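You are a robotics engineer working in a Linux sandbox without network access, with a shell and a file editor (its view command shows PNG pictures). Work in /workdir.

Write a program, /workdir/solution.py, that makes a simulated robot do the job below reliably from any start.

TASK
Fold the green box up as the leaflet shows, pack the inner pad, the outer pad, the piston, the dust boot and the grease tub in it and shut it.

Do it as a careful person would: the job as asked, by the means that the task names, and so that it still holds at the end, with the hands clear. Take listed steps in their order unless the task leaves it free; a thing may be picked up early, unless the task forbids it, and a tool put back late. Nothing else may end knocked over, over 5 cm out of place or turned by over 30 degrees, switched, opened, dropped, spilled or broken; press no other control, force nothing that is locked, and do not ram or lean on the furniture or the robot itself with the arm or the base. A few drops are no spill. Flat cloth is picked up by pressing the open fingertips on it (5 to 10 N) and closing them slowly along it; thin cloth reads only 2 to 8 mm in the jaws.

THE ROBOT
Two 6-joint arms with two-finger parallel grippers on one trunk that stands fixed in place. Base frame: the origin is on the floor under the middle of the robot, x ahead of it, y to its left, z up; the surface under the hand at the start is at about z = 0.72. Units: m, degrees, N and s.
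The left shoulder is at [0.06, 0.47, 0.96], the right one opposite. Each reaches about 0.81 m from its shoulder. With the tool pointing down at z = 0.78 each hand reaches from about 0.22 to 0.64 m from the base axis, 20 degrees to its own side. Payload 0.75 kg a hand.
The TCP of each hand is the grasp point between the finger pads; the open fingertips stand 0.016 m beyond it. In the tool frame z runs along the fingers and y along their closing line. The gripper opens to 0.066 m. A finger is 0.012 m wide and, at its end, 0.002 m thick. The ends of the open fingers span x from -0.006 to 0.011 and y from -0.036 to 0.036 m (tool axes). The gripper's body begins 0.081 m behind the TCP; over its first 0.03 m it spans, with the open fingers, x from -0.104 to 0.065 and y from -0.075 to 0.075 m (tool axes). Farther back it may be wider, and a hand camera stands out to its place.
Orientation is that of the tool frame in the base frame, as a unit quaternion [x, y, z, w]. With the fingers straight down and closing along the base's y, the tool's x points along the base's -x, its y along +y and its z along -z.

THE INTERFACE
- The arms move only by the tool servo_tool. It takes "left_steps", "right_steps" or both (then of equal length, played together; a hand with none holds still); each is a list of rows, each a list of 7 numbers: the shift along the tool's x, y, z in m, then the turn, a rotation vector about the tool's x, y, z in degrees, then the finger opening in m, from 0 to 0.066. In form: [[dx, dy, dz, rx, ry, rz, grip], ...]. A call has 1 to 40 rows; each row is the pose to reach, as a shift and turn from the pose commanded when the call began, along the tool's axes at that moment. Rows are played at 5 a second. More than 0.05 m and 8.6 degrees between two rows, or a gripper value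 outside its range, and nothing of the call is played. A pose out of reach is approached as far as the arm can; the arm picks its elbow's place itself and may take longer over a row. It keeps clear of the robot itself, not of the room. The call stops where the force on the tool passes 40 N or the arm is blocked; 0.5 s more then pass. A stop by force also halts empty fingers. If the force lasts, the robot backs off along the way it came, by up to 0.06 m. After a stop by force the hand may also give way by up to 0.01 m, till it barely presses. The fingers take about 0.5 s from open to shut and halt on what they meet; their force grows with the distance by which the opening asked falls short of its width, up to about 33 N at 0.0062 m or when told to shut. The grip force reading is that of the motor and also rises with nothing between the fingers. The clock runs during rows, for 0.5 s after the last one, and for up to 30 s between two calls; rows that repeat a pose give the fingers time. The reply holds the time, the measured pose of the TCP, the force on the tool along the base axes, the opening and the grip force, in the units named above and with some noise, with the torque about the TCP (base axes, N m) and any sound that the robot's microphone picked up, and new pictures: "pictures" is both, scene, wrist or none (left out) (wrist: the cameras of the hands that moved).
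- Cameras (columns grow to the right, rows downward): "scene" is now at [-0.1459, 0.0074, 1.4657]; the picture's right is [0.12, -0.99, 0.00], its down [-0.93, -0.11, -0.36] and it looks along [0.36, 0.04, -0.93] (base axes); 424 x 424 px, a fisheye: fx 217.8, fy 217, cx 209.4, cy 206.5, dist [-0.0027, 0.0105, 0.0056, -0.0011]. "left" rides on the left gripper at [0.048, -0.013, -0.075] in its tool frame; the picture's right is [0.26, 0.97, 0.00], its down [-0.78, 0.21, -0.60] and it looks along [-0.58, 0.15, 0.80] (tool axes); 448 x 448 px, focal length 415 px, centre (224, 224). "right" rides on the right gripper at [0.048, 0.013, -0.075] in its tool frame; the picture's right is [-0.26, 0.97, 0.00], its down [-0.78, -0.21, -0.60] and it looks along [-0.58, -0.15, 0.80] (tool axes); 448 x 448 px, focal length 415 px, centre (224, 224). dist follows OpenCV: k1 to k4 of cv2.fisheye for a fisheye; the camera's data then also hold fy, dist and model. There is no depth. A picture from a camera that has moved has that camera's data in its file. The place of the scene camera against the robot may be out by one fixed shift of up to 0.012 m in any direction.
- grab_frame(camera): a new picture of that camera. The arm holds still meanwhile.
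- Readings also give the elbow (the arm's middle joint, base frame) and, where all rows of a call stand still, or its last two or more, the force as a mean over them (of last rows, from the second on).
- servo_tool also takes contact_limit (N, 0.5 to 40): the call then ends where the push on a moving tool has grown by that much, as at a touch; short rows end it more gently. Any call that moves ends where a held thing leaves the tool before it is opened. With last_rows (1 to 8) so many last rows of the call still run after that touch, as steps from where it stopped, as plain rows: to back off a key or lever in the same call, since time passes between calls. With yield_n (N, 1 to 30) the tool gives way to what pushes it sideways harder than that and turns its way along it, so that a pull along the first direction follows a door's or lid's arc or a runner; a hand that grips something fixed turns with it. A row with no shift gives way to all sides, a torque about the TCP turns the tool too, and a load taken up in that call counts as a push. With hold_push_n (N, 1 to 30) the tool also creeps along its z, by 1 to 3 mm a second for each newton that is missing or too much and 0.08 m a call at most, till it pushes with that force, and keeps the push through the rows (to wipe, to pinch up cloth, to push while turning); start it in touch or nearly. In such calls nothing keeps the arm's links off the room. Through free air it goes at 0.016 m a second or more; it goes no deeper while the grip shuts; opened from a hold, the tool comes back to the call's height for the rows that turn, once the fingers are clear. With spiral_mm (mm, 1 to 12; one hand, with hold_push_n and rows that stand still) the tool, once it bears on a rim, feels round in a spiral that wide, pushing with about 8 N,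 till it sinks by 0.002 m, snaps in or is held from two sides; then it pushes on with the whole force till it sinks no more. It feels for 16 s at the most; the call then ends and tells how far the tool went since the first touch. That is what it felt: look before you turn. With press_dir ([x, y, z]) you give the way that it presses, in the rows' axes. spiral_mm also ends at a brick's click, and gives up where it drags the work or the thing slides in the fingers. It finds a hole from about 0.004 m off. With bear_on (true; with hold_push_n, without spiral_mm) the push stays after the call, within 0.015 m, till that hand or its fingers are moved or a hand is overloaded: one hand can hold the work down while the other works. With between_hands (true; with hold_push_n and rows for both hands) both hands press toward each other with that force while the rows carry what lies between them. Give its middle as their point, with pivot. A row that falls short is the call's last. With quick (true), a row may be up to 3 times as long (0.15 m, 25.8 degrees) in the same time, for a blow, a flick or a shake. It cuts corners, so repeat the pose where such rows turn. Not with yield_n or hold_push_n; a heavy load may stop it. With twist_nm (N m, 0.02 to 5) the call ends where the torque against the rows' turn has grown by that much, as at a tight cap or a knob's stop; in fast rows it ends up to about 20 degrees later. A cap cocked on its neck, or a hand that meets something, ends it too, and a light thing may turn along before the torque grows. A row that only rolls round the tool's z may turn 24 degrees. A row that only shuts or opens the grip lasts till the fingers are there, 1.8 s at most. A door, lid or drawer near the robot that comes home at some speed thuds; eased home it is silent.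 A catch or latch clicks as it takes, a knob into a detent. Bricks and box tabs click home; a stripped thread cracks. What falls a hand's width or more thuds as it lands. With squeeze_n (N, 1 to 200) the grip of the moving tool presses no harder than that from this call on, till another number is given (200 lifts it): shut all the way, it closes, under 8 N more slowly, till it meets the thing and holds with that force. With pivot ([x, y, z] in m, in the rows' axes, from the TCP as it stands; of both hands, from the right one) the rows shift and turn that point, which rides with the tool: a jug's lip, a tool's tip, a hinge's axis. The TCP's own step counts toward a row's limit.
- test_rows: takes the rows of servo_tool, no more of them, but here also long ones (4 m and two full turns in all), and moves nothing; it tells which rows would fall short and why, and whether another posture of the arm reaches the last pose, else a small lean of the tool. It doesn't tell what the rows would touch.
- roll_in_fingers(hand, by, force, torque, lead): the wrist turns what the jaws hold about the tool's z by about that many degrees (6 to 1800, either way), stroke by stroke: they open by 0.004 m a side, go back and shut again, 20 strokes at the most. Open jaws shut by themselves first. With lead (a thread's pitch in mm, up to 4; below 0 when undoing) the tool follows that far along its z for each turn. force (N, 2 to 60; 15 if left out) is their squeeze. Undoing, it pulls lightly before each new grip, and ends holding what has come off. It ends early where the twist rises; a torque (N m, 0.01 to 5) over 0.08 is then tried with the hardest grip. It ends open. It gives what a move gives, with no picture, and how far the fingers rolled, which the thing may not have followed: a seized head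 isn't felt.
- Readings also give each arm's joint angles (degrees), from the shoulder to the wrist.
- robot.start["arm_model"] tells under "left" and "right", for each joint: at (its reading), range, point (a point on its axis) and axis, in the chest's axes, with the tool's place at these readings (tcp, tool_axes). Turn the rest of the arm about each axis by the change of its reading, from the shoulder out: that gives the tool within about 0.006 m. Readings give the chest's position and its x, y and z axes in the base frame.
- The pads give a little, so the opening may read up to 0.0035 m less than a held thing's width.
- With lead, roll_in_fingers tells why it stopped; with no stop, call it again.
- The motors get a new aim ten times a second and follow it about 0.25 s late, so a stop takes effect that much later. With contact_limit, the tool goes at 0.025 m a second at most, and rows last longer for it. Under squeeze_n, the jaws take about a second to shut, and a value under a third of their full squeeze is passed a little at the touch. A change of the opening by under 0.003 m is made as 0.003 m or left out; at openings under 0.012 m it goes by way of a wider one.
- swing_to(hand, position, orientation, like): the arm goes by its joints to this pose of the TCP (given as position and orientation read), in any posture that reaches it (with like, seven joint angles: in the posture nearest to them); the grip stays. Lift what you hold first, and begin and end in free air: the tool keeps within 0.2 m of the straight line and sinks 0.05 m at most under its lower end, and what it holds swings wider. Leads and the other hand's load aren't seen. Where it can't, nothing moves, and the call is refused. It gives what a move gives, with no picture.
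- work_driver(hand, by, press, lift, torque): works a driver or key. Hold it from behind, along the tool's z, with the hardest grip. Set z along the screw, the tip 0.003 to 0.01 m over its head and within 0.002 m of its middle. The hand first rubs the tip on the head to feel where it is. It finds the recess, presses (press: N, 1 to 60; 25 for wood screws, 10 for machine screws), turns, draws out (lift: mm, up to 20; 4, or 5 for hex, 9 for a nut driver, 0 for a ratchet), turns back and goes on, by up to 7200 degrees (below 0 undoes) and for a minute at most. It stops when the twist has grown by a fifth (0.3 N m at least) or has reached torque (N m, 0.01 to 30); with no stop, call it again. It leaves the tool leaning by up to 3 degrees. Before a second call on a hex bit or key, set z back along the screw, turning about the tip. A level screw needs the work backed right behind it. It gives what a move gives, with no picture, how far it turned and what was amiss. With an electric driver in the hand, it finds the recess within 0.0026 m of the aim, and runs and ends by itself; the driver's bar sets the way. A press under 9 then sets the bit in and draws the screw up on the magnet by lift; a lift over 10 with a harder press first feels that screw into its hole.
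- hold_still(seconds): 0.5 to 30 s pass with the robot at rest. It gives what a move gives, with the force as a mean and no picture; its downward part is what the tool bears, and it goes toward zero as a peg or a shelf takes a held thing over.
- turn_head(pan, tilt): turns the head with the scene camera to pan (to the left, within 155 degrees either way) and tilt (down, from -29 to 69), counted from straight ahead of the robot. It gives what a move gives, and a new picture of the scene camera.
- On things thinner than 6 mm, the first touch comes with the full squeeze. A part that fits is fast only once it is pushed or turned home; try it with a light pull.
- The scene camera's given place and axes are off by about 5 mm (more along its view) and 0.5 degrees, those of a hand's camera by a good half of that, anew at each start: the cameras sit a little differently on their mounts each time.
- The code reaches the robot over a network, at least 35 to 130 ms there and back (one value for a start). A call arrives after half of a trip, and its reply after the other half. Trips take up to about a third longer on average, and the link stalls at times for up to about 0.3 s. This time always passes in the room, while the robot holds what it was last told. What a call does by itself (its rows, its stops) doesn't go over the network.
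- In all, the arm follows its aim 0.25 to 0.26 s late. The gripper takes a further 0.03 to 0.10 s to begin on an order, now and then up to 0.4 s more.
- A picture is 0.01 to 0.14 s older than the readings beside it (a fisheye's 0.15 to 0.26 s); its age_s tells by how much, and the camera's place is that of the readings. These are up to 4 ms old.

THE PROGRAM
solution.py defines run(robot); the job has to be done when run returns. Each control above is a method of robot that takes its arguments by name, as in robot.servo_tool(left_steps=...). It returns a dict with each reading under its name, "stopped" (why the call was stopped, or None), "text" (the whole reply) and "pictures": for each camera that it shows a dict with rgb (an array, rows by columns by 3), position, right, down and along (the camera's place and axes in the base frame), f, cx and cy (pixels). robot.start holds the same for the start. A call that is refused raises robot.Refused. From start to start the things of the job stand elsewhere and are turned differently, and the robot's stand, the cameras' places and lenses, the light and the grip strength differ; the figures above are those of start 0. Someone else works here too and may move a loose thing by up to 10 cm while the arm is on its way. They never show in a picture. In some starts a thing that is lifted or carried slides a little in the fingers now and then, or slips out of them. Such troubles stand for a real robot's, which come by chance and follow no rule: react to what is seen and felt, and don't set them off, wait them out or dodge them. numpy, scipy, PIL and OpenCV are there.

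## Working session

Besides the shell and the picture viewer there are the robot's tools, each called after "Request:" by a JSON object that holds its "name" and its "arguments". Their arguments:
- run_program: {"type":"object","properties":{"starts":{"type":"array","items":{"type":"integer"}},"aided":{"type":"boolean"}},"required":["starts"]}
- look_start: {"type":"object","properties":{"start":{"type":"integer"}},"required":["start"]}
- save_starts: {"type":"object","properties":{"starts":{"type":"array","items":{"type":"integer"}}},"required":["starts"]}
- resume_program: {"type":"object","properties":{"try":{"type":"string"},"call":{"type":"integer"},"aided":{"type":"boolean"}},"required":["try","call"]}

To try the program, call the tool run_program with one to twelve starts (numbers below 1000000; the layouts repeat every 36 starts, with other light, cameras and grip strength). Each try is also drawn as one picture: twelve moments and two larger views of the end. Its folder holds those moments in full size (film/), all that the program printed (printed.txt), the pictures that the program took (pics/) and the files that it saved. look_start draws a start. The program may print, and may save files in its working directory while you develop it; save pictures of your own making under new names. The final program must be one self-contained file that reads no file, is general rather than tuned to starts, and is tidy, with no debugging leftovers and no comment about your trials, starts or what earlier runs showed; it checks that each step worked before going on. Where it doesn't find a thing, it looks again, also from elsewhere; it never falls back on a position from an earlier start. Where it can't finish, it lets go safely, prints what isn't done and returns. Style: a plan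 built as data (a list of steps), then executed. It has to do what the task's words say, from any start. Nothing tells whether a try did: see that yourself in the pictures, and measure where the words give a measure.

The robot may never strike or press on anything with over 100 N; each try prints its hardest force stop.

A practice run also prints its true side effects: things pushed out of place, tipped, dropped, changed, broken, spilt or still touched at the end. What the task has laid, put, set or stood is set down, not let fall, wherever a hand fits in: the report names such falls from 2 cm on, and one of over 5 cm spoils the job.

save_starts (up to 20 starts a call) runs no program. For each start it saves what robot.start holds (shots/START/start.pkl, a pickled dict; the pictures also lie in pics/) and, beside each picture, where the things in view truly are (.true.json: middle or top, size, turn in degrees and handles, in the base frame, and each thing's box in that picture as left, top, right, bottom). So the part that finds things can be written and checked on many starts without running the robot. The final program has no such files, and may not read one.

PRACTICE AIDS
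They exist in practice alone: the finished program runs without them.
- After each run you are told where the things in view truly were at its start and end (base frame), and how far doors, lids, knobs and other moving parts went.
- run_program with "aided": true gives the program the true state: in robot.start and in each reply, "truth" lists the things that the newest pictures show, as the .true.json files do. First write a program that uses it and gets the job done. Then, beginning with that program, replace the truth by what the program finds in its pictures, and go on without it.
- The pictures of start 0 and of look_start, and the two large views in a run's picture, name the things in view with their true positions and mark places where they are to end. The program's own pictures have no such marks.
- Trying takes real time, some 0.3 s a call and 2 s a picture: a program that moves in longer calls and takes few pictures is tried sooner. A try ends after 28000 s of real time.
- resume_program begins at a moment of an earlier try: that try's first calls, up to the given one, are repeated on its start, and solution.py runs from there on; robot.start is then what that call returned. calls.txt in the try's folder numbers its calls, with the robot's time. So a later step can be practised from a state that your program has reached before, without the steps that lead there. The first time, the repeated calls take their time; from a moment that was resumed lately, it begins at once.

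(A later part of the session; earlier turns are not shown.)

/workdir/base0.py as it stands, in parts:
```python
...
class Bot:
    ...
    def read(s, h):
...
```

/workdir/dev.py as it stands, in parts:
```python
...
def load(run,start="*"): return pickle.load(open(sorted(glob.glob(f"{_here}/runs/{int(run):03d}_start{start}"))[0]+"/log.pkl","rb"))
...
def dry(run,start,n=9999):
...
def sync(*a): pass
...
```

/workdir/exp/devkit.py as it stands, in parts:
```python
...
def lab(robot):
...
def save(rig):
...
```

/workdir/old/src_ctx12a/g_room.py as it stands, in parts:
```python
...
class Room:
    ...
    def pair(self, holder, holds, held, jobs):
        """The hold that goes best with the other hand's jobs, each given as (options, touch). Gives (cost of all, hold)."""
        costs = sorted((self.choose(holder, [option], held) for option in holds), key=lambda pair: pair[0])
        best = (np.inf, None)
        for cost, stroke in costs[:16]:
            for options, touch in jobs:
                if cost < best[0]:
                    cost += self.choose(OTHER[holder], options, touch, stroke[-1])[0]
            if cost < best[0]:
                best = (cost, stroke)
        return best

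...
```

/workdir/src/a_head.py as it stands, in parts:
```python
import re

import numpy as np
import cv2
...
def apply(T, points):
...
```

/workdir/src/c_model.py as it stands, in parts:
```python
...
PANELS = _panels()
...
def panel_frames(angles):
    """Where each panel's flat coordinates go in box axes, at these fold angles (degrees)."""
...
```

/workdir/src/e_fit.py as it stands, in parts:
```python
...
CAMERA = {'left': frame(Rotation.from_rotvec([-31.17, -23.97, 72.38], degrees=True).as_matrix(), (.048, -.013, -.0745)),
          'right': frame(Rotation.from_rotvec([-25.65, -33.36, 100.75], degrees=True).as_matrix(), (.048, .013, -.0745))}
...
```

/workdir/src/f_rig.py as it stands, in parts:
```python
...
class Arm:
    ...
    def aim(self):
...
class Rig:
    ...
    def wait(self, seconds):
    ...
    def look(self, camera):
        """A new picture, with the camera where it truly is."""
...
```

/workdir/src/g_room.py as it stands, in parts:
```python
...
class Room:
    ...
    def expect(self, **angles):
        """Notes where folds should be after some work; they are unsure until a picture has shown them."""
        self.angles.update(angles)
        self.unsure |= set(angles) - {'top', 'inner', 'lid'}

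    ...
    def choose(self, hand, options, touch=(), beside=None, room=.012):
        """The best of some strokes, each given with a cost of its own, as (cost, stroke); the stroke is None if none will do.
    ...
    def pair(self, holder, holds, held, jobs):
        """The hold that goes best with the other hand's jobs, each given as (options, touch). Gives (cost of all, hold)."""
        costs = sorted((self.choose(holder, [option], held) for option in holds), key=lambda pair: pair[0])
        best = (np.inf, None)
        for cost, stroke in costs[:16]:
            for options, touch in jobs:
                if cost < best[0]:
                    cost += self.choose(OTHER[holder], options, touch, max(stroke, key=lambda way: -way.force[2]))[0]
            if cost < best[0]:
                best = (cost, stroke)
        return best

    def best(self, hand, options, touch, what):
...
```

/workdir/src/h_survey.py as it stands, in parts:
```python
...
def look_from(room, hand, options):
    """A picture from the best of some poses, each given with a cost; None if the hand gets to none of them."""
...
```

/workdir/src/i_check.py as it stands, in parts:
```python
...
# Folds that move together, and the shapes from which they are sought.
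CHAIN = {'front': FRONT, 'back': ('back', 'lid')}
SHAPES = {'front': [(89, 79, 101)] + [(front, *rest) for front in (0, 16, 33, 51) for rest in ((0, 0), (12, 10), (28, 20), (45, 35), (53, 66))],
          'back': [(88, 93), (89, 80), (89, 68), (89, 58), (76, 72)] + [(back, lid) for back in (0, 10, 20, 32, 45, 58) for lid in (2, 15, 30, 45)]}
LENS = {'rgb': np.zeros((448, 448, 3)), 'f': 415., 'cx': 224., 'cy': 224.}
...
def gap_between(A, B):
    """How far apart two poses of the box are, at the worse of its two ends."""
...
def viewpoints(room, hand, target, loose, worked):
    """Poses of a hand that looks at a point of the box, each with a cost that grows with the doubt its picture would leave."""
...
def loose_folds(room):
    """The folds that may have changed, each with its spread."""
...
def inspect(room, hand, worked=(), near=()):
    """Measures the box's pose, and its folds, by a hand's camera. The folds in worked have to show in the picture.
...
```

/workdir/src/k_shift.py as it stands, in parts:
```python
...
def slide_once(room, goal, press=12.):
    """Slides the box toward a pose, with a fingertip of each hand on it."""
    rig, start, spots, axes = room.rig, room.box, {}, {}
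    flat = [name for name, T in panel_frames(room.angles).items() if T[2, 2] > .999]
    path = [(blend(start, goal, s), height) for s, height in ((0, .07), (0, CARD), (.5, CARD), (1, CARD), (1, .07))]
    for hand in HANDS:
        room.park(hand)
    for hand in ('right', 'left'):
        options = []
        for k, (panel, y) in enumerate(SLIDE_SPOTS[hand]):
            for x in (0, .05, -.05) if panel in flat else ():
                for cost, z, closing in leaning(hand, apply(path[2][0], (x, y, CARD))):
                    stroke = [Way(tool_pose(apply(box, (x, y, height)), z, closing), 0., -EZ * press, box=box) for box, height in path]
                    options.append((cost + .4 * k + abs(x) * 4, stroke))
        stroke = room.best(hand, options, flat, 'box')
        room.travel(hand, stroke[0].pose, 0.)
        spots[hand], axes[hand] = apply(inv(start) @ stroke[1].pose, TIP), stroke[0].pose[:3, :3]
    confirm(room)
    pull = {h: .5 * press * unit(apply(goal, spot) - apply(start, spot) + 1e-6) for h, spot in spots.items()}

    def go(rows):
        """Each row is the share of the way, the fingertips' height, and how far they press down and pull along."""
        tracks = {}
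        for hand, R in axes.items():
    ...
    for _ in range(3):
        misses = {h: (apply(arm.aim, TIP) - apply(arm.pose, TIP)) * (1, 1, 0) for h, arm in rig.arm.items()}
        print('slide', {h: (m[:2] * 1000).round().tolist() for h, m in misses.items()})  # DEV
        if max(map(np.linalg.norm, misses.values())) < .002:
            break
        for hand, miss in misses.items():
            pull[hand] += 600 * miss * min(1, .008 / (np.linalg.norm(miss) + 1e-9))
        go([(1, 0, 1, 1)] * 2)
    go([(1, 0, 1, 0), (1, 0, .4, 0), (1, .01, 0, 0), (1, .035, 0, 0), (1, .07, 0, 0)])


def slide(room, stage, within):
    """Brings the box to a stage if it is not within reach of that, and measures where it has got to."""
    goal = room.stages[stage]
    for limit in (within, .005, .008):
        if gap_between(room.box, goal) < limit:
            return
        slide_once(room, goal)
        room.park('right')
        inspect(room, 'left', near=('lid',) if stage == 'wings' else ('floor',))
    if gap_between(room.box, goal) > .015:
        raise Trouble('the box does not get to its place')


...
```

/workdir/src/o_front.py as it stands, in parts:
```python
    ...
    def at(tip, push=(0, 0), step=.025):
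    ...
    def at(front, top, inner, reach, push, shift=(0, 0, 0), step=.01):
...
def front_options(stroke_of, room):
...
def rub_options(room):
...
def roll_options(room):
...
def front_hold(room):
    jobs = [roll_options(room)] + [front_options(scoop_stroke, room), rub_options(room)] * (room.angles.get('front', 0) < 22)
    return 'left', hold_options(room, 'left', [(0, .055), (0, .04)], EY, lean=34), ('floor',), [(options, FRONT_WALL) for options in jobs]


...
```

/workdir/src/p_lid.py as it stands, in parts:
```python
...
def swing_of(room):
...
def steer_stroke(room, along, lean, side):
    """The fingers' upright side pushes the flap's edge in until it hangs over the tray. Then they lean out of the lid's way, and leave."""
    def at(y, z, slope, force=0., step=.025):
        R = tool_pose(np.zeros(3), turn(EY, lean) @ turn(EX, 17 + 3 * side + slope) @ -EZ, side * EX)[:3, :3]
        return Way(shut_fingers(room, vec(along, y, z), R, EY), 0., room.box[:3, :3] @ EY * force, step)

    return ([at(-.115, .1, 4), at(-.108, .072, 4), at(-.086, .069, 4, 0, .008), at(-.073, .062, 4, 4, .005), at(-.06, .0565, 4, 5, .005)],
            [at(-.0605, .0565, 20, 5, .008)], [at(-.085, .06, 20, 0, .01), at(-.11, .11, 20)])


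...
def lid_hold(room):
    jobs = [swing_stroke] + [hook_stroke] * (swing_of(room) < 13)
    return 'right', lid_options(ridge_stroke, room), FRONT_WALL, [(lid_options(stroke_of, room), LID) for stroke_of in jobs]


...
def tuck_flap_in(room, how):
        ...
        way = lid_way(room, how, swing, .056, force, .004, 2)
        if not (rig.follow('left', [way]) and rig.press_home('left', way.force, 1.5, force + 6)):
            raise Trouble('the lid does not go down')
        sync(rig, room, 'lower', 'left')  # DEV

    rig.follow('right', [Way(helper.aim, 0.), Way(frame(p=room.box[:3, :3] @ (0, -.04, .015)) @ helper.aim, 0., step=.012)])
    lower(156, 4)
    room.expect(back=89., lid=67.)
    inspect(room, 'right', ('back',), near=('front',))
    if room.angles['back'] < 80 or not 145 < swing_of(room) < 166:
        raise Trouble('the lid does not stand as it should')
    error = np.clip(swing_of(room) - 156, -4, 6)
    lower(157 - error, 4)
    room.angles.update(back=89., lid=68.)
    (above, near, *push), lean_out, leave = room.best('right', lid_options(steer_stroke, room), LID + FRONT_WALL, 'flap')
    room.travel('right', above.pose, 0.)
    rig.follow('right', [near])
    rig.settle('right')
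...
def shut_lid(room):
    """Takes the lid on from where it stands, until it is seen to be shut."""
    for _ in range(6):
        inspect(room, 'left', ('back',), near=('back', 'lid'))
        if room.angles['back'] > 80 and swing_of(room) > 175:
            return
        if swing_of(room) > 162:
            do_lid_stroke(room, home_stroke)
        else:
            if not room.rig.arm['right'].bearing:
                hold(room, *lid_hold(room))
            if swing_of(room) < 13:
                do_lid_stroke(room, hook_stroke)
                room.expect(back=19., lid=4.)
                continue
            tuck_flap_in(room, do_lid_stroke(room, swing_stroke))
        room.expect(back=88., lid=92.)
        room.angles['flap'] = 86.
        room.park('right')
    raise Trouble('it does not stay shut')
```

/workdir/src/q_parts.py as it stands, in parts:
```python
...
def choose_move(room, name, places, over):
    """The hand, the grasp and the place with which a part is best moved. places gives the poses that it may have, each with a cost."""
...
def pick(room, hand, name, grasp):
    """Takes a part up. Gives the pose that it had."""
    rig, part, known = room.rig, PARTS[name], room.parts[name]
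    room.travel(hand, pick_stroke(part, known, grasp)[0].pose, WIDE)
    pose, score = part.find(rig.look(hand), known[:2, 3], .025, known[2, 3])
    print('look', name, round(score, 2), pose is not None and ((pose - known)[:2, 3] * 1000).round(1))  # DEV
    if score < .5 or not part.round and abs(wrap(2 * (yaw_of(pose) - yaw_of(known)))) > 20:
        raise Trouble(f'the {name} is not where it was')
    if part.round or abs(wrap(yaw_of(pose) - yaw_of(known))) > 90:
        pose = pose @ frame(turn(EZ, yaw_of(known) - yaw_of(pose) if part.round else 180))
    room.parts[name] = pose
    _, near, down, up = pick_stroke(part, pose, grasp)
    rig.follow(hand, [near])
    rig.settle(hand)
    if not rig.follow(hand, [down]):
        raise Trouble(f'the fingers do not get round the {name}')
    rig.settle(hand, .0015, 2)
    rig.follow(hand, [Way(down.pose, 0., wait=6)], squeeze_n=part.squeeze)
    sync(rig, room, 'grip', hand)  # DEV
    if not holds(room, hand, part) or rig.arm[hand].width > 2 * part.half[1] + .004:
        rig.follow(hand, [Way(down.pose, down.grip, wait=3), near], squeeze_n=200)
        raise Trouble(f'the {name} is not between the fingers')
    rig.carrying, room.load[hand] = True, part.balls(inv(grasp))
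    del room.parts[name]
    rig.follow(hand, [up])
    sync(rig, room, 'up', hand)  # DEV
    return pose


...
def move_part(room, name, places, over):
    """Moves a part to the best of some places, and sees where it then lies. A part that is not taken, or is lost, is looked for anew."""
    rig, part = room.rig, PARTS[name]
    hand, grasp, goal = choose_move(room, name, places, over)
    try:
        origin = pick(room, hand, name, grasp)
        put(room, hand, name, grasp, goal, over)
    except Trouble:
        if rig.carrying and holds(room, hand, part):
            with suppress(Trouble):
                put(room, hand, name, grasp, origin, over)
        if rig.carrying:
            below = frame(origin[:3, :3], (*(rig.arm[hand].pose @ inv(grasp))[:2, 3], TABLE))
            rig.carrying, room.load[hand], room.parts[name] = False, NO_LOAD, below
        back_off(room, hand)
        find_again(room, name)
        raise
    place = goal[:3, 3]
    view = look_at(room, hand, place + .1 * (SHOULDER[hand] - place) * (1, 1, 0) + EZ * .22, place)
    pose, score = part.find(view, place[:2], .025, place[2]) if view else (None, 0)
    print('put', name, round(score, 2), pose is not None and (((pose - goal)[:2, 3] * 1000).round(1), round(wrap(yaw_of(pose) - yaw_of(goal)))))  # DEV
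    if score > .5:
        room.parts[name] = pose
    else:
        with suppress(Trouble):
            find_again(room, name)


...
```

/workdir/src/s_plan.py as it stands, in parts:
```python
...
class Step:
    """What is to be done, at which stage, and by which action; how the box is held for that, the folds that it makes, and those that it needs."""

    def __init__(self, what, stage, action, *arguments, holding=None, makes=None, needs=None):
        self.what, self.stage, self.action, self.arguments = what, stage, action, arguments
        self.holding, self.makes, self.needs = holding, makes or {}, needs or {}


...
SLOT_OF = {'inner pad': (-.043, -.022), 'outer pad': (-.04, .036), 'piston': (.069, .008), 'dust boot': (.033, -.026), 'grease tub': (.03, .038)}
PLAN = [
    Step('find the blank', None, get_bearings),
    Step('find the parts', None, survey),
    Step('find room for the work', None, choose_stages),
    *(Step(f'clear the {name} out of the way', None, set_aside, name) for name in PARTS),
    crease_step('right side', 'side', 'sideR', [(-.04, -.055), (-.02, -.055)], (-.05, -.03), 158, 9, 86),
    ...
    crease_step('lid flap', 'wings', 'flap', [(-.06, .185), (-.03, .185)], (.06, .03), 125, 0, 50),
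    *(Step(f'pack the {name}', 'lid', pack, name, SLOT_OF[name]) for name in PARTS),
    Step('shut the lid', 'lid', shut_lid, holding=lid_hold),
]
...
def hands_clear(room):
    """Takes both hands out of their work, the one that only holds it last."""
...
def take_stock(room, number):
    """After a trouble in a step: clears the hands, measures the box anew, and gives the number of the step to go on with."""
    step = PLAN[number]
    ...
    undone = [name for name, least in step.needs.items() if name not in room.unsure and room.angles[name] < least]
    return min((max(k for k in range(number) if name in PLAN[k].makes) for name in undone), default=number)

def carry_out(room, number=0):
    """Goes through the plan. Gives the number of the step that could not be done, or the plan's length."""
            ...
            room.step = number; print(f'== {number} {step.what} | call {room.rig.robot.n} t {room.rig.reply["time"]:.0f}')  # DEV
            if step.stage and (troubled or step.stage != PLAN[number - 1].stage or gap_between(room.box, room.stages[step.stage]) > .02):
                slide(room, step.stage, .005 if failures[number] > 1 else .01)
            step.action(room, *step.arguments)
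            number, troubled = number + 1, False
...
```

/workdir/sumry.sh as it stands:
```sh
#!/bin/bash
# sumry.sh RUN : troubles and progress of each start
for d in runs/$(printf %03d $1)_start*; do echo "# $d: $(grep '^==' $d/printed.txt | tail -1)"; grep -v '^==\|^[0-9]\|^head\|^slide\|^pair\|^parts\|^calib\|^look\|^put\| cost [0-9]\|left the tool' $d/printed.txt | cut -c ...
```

```bash
cd /workdir; cat > ed.py <<'EOF'
def edit(p, *pairs):
    s=open(p).read()
    for a,b in pairs:
        assert s.count(a)==1, (p,a,s.count(a))
        s=s.replace(a,b)
    open(p,'w').write(s)
def cut(p,a,b,new):
    s=open(p).read(); i=s.index(a); j=s.index(b,i) if b else len(s)
    open(p,'w').write(s[:i]+new+s[j:])
EOF
python3 - <<'EOF'
from ed import *
edit('src/a_head.py',("import re\n","import re\nfrom contextlib import suppress\n"))
edit('src/g_room.py',("max(stroke, key=lambda way: -way.force[2]))[0]","stroke[-1])[0]"))
edit('src/p_lid.py',("17 + 3 * side + slope","17 - 3 * side + slope"),
 ("[at(-.115, .1, 4), at(-.108, .072, 4), at(-.086, .069, 4, 0, .008), at(-.073, .062, 4, 4, .005), at(-.06, .0565, 4, 5, .005)]",
  "[at(-.115, .1, 7), at(-.108, .072, 7), at(-.086, .069, 7, 0, .008), at(-.073, .062, 7, 4, .005), at(-.06, .057, 7, 5.5, .005)]"),
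 ("at(-.0605, .0565, 20, 5, .008)","at(-.0605, .057, 20, 5.5, .008)"),
 ("jobs = [swing_stroke] + [hook_stroke] * (swing_of(room) < 13)","jobs = [swing_stroke, hook_stroke] if swing_of(room) < 13 else [swing_stroke]"),
 ("    inspect(room, 'right', ('back',), near=('front',))\n","    with suppress(Trouble):\n        inspect(room, 'right', ('back',), near=('front',))\n"),
 ("        room.angles['flap'] = 86.\n",""),
 ("room.expect(back=88., lid=92.)","room.expect(back=88., lid=92., flap=86.)"))
edit('src/g_room.py',("self.unsure |= set(angles) - {'top', 'inner', 'lid'}","self.unsure |= set(angles) - {name for first in angles for name in CHAIN.get(first, ())[1:]}"))
edit('src/i_check.py',("'back': ('back', 'lid')}","'back': ('back', 'lid', 'flap')}"),
 ("'back': [(88, 93), (89, 80), (89, 68), (89, 58), (76, 72)] + [(back, lid) for back","'back': [(88, 93, 86), (89, 80, 90), (89, 68, 60), (89, 58, 60), (76, 72, 60)] + [(back, lid, 60) for back"))
edit('src/o_front.py',("jobs = [roll_options(room)] + [front_options(scoop_stroke, room), rub_options(room)] * (room.angles.get('front', 0) < 22)",
 "jobs = [roll_options(room)] + ([front_options(scoop_stroke, room), rub_options(room)] if room.angles.get('front', 0) < 22 else [])"))
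edit('src/q_parts.py',("    hand, grasp, goal = choose_move(room, name, places, over)\n    try:\n        origin = pick(","    origin, (hand, grasp, goal) = room.parts[name], choose_move(room, name, places, over)\n    try:\n        pick("),
 ('"""Takes a part up. Gives the pose that it had."""','"""Looks at a part from close by, and takes it up."""'),("    sync(rig, room, 'up', hand)  # DEV\n    return pose\n","    sync(rig, room, 'up', hand)  # DEV\n"))
edit('src/k_shift.py',('with a fingertip of each hand on it."""','with a fingertip of each hand on it. Tells whether the hands found a way to."""'),
 ("        stroke = room.best(hand, options, flat, 'box')\n","        stroke = room.choose(hand, options, flat)[1]\n        if stroke is None:\n            print('no way to slide', hand)  # DEV\n            return False\n"),
 ("(1, .035, 0, 0), (1, .07, 0, 0)])\n","(1, .035, 0, 0), (1, .07, 0, 0)])\n    return True\n"),
 ("        if gap_between(room.box, goal) < limit:\n            return\n        slide_once(room, goal)\n","        if gap_between(room.box, goal) < limit or not slide_once(room, goal):\n            return\n"))
edit('src/s_plan.py',
 ("holding=None, makes=None, needs=None):","within=.012, holding=None, makes=None, needs=None):"),
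 ("self.holding, self.makes, self.needs = holding, makes or {}, needs or {}","self.within, self.holding, self.makes, self.needs = within, holding, makes or {}, needs or {}"),
 ("What is to be done, at which stage, and by which action; how the box is held for that, the folds that it makes, and those that it needs.",
  "What is to be done, at which stage, and by which action; how near the box must be to that stage and how it is held there;\n    the folds that the step makes, and those that it needs."),
 ("name, SLOT_OF[name]) for","name, SLOT_OF[name], within=.035) for"),("shut_lid, holding","shut_lid, within=.035, holding"),
 ("""            if step.stage and (troubled or step.stage != PLAN[number - 1].stage or gap_between(room.box, room.stages[step.stage]) > .02):
                slide(room, step.stage, .005 if failures[number] > 1 else .01)
""","""            if step.stage:
                slide(room, step.stage, step.within / (2 if failures[number] > 1 else 1))
"""),
 ("    return min((max(k","    room.unsure -= set(step.needs)\n    return min((max(k"))
EOF
cat > /tmp/d1.py <<'EOF'
import sys; sys.path.insert(0,'/workdir')
import dev; from dev import *
import time
def fake(room,name,places,over):
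    h,g,p=choose_move(room,name,places,over); room.parts[name]=p
def insp(room,hand,worked=(),near=()):
    room.unsure|=set(worked)
    for n in room.unsure:
        for m in CHAIN.get(n,(n,)): room.angles.setdefault(m,0.)
    loose = loose_folds(room)
    frames = panel_frames(room.angles); t=time.time()
    target = apply(room.box, np.mean([apply(frames[name], (*PANELS[name][3].mean(0), 0)) for name in near or worked or ('floor',)], 0))
    if 'back' in worked or len(sys.argv)>3:
        o=viewpoints(room,hand,target,loose,worked); room.rig.look=lambda c:1; ok=look_from(room,hand,o); print('   inspect',worked,len(o),ok,room.note[:28],(room.rig.arm[hand].aim@CAMERA[hand])[:3,2].round(2),'%.1fs'%(time.time()-t))
    room.unsure=set()
    if room.angles.get('top')==80: room.rig.clicks=2
dev.move_part=fake; dev.confirm=lambda r:None; dev.inspect=insp; dev.still_in_place=lambda r:True
run,start=int(sys.argv[1]),int(sys.argv[2])
n=min(e['n'] for e in load(run,start) if 'reply' in e and e['state'] and pickle.loads(e['state']).get('step',2)>=2 and len(pickle.loads(e['state'])['parts'])==5)
rig,room=dry(run,start,n); room.unsure=set(); room.stages={}
class R: Refused=KeyboardInterrupt; n=0
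rig.robot=R
t=time.time(); print(carry_out(room,2), rig.rows//5, time.time()-t)
EOF
python3 /tmp/d1.py 69 20 > /tmp/o1.txt 2>&1 & python3 /tmp/d1.py 69 0 > /tmp/o2.txt 2>&1; wait; cut -c1-150 /tmp/o1.txt | grep -v '^slide'; grep -h 'stage\|: \|Error' /tmp/o2.txt | grep -v '^slide'; tail -1 /tmp/o2.txt
```

```text
== 2 find room for the work | call 0 t 78
stage side [0.36 0.11] cost 4.5
stage ears [0.417 0.06 ] cost 4.5
stage front [0.292 0.088] cost 6.7
stage wings [ 0.397 -0.095] cost 4.7
stage lid [ 0.34 -0.01] cost 4.5
== 3 clear the inner pad out of the way | call 0 t 78
inner pad right cost 0.31 z [ 0.  0. -1.] [ 0.438 -0.136] -> [ 0.52  -0.224] -150
== 4 clear the outer pad out of the way | call 0 t 78
outer pad right cost 0.68 z [ 0.  0. -1.] [ 0.3   -0.077] -> [ 0.484 -0.332] -150
== 5 clear the piston out of the way | call 0 t 78
== 6 clear the dust boot out of the way | call 0 t 78
dust boot right cost 0.54 z [ 0.  0. -1.] [ 0.287 -0.151] -> [ 0.364 -0.404] -30
== 7 clear the grease tub out of the way | call 0 t 78
grease tub right cost 1.58 z [ 0.17 -0.   -0.98] [ 0.443 -0.043] -> [ 0.508 -0.416] -60
== 8 fold the right side up | call 0 t 78
pair cost 0.10 right [ 0.    0.41 -0.91]
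sideR left [-0.05  0.   -1.  ] cost 0.04 slack 17 gap 18 q [ 36.  46.  67.  -0.  68. -57.]
sideR left [-0.09  0.   -1.  ] cost 0.00 slack 16 gap 15 q [ 36.  49.  65.   1.  69. -58.]
== 9 fold the left side up | call 0 t 78
pair cost 0.29 right [ 0.    0.52 -0.86]
sideL left [ 0.05  0.   -1.  ] cost 0.02 slack 22 gap 20 q [ 59.  28. 102.  -5.  48. -32.]
sideL left [ 0.09  0.   -1.  ] cost 0.00 slack 28 gap 15 q [ 60.  29. 103.  -8.  44. -29.]
== 10 fold the left back ear in | call 0 t 78
pair cost 3.61 right [ 0.    0.29 -0.96]
bearL left [-0.   -0.53 -0.85] cost 2.44 slack 13 gap 16 q [  45.   15.  132.   66.   24. -110.]
== 11 fold the left front ear in | call 0 t 78
pair cost 3.97 left [ 0.   -0.29 -0.96]
fearL right [-0.12  0.53 -0.84] cost 2.65 slack 18 gap 17 q [ 54.  29. 107.  50.  31. -79.]
== 12 stand the left side upright | call 0 t 78
pair cost 0.06 left [ 0.   -0.41 -0.91]
sideL right [ 0.17  0.   -0.98] cost 0.05 slack 20 gap 21 q [ 68.  44.  70. -10.  63.  72.]
== 13 fold the right back ear in | call 0 t 78
pair cost 3.66 right [ 0.    0.41 -0.91]
bearR left [-0.13 -0.27 -0.95] cost 0.85 slack 30 gap 15 q [ 31.  34.  91.  19.  55. -75.]
== 14 fold the right front ear in | call 0 t 78
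pair cost 2.97 left [ 0.   -0.29 -0.96]
fearR right [-0.12  0.53 -0.84] cost 1.65 slack 14 gap 17 q [ 42.  49.  68.  37.  52. -70.]
== 15 stand the right side upright | call 0 t 78
pair cost 3.95 left [ 0.   -0.62 -0.79]
sideR right [ 0.    0.53 -0.85] cost 3.46 slack 10 gap 16 q [  49.   54.   55.   28.   48. -146.]
== 16 fold the front wall up and roll the inner wall over | call 0 t 78
pair cost 5.87 left [ 0.   -0.56 -0.83]
inner wall right [ 0.    0.07 -1.  ] cost 0.04 slack 21 gap 44 q [59. 33. 93.  3. 51. 56.]
front wall right [ 0.    0.59 -0.81] cost 0.38 slack 12 gap 13 q [ 47.  21. 122.  69.  25. -14.]
inner wall right [ 0.    0.57 -0.82] cost 2.18 slack 7 gap 11 q [ 47.  17. 129.  74.  23. -20.]
== 17 fold the left lid wing up | call 0 t 78
pair cost 3.21 right [ 0.    0.62 -0.79]
wingL left [ 0.05 -0.14 -0.99] cost 1.09 slack 16 gap 12 q [ 55.  21. 115.   1.  35. 140.]
wingL left [ 0.09 -0.14 -0.99] cost 0.52 slack 15 gap 14 q [ 57.  23. 115.  -2.  31. -37.]
== 18 fold the right lid wing up | call 0 t 78
pair cost 3.39 right [ 0.    0.41 -0.91]
wingR left [-0.05 -0.14 -0.99] cost 1.11 slack 14 gap 13 q [ 34.  50.  61.   6.  66. 119.]
wingR left [-0.08 -0.28 -0.96] cost 0.80 slack 15 gap 14 q [ 31.  49.  66.  16.  61. 111.]
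== 19 fold the lid flap up | call 0 t 78
pair cost 2.05 right [ 0.    0.41 -0.91]
flap left [ 0.   -0.05 -1.  ] cost 0.68 slack 14 gap 10 q [35. 37. 85.  0. 55. 31.]
flap left [ 0.   -0.09 -1.  ] cost 0.00 slack 23 gap 16 q [34. 38. 87.  3. 52. 28.]
== 20 pack the inner pad | call 0 t 78
inner pad right cost 1.83 z [ 0.  0. -1.] [ 0.52  -0.224] -> [ 0.297 -0.024] 180
== 21 pack the outer pad | call 0 t 78
outer pad right cost 7.99 z [ 0.15  0.09 -0.98] [ 0.484 -0.332] -> [0.308 0.034] 0
== 22 pack the piston | call 0 t 78
piston right cost 2.03 z [ 0.23  0.41 -0.88] [ 0.572 -0.109] -> [ 0.409 -0.002] -60
== 23 pack the dust boot | call 0 t 78
dust boot right cost 2.51 z [ 0.  0. -1.] [ 0.364 -0.404] -> [ 0.381 -0.04 ] 0
== 24 pack the grease tub | call 0 t 78
grease tub right cost 4.93 z [ 0.04 -0.17 -0.98] [ 0.508 -0.416] -> [0.374 0.028] 30
== 25 shut the lid | call 0 t 78
   inspect ('back',) 60 1 cost 3.24 slack 25 gap 29 q  [ 0.53 -0.31 -0.79] 0.5s
pair cost 1.91 right [ 0.    0.71 -0.71]
lid left [-0.09 -0.77 -0.64] cost 0.63 slack 15 gap 21 q [  -1.   26.  132.   64.   56. -151.]
   inspect ('back',) 60 1 cost 3.30 slack 34 gap 42 q  [-0.59 -0.16 -0.79] 0.6s
lid left [ 0.   -0.77 -0.64] cost 0.11 slack 22 gap 19 q [  1.  26. 136.  74.  51.  21.]
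   inspect ('back',) 59 1 cost 3.68 slack 44 gap 59 q  [ 0.31  0.53 -0.79] 0.6s
flap right [ 0.    0.36 -0.93] cost 1.04 slack 14 gap 10 q [ 46.  17. 117.  28.  33. 114.]
   inspect ('back',) 54 1 cost 3.27 slack 16 gap 31 q  [-0.59 -0.16 -0.79] 0.6s
26 689.0 151.87345957756042
stage side [0.36 0.11] cost 4.5
stage ears [0.417 0.06 ] cost 4.5
stage front [0.334 0.06 ] cost 4.9
stage wings [ 0.397 -0.095] cost 4.7
stage lid [ 0.34 -0.01] cost 4.5
26 681.0 89.47134208679199
```

```bash
cd /workdir; cat > exp/full.py <<'EOF'
def run(robot):
    import contextlib, traceback
    with open('out.txt', 'w', buffering=1) as out, contextlib.redirect_stdout(out):
        rig, room = lab(robot)
        try:
            if carry_out(room, getattr(room, 'step', 0)) < len(PLAN): print('GAVE UP')
            hands_clear(room); rig.look('scene'); rig.wait(.5); sync(rig, room, 'END')
        except Exception as e:
            traceback.print_exc(file=out)
        save(rig)
    print('step', room.step)
EOF
sed -i 's/printed.txt/out.txt/g; s/\^put\\|/^put\\|^stage\\|/' sumry.sh; ./build.sh exp/full.py
```

```text
(no output)
```

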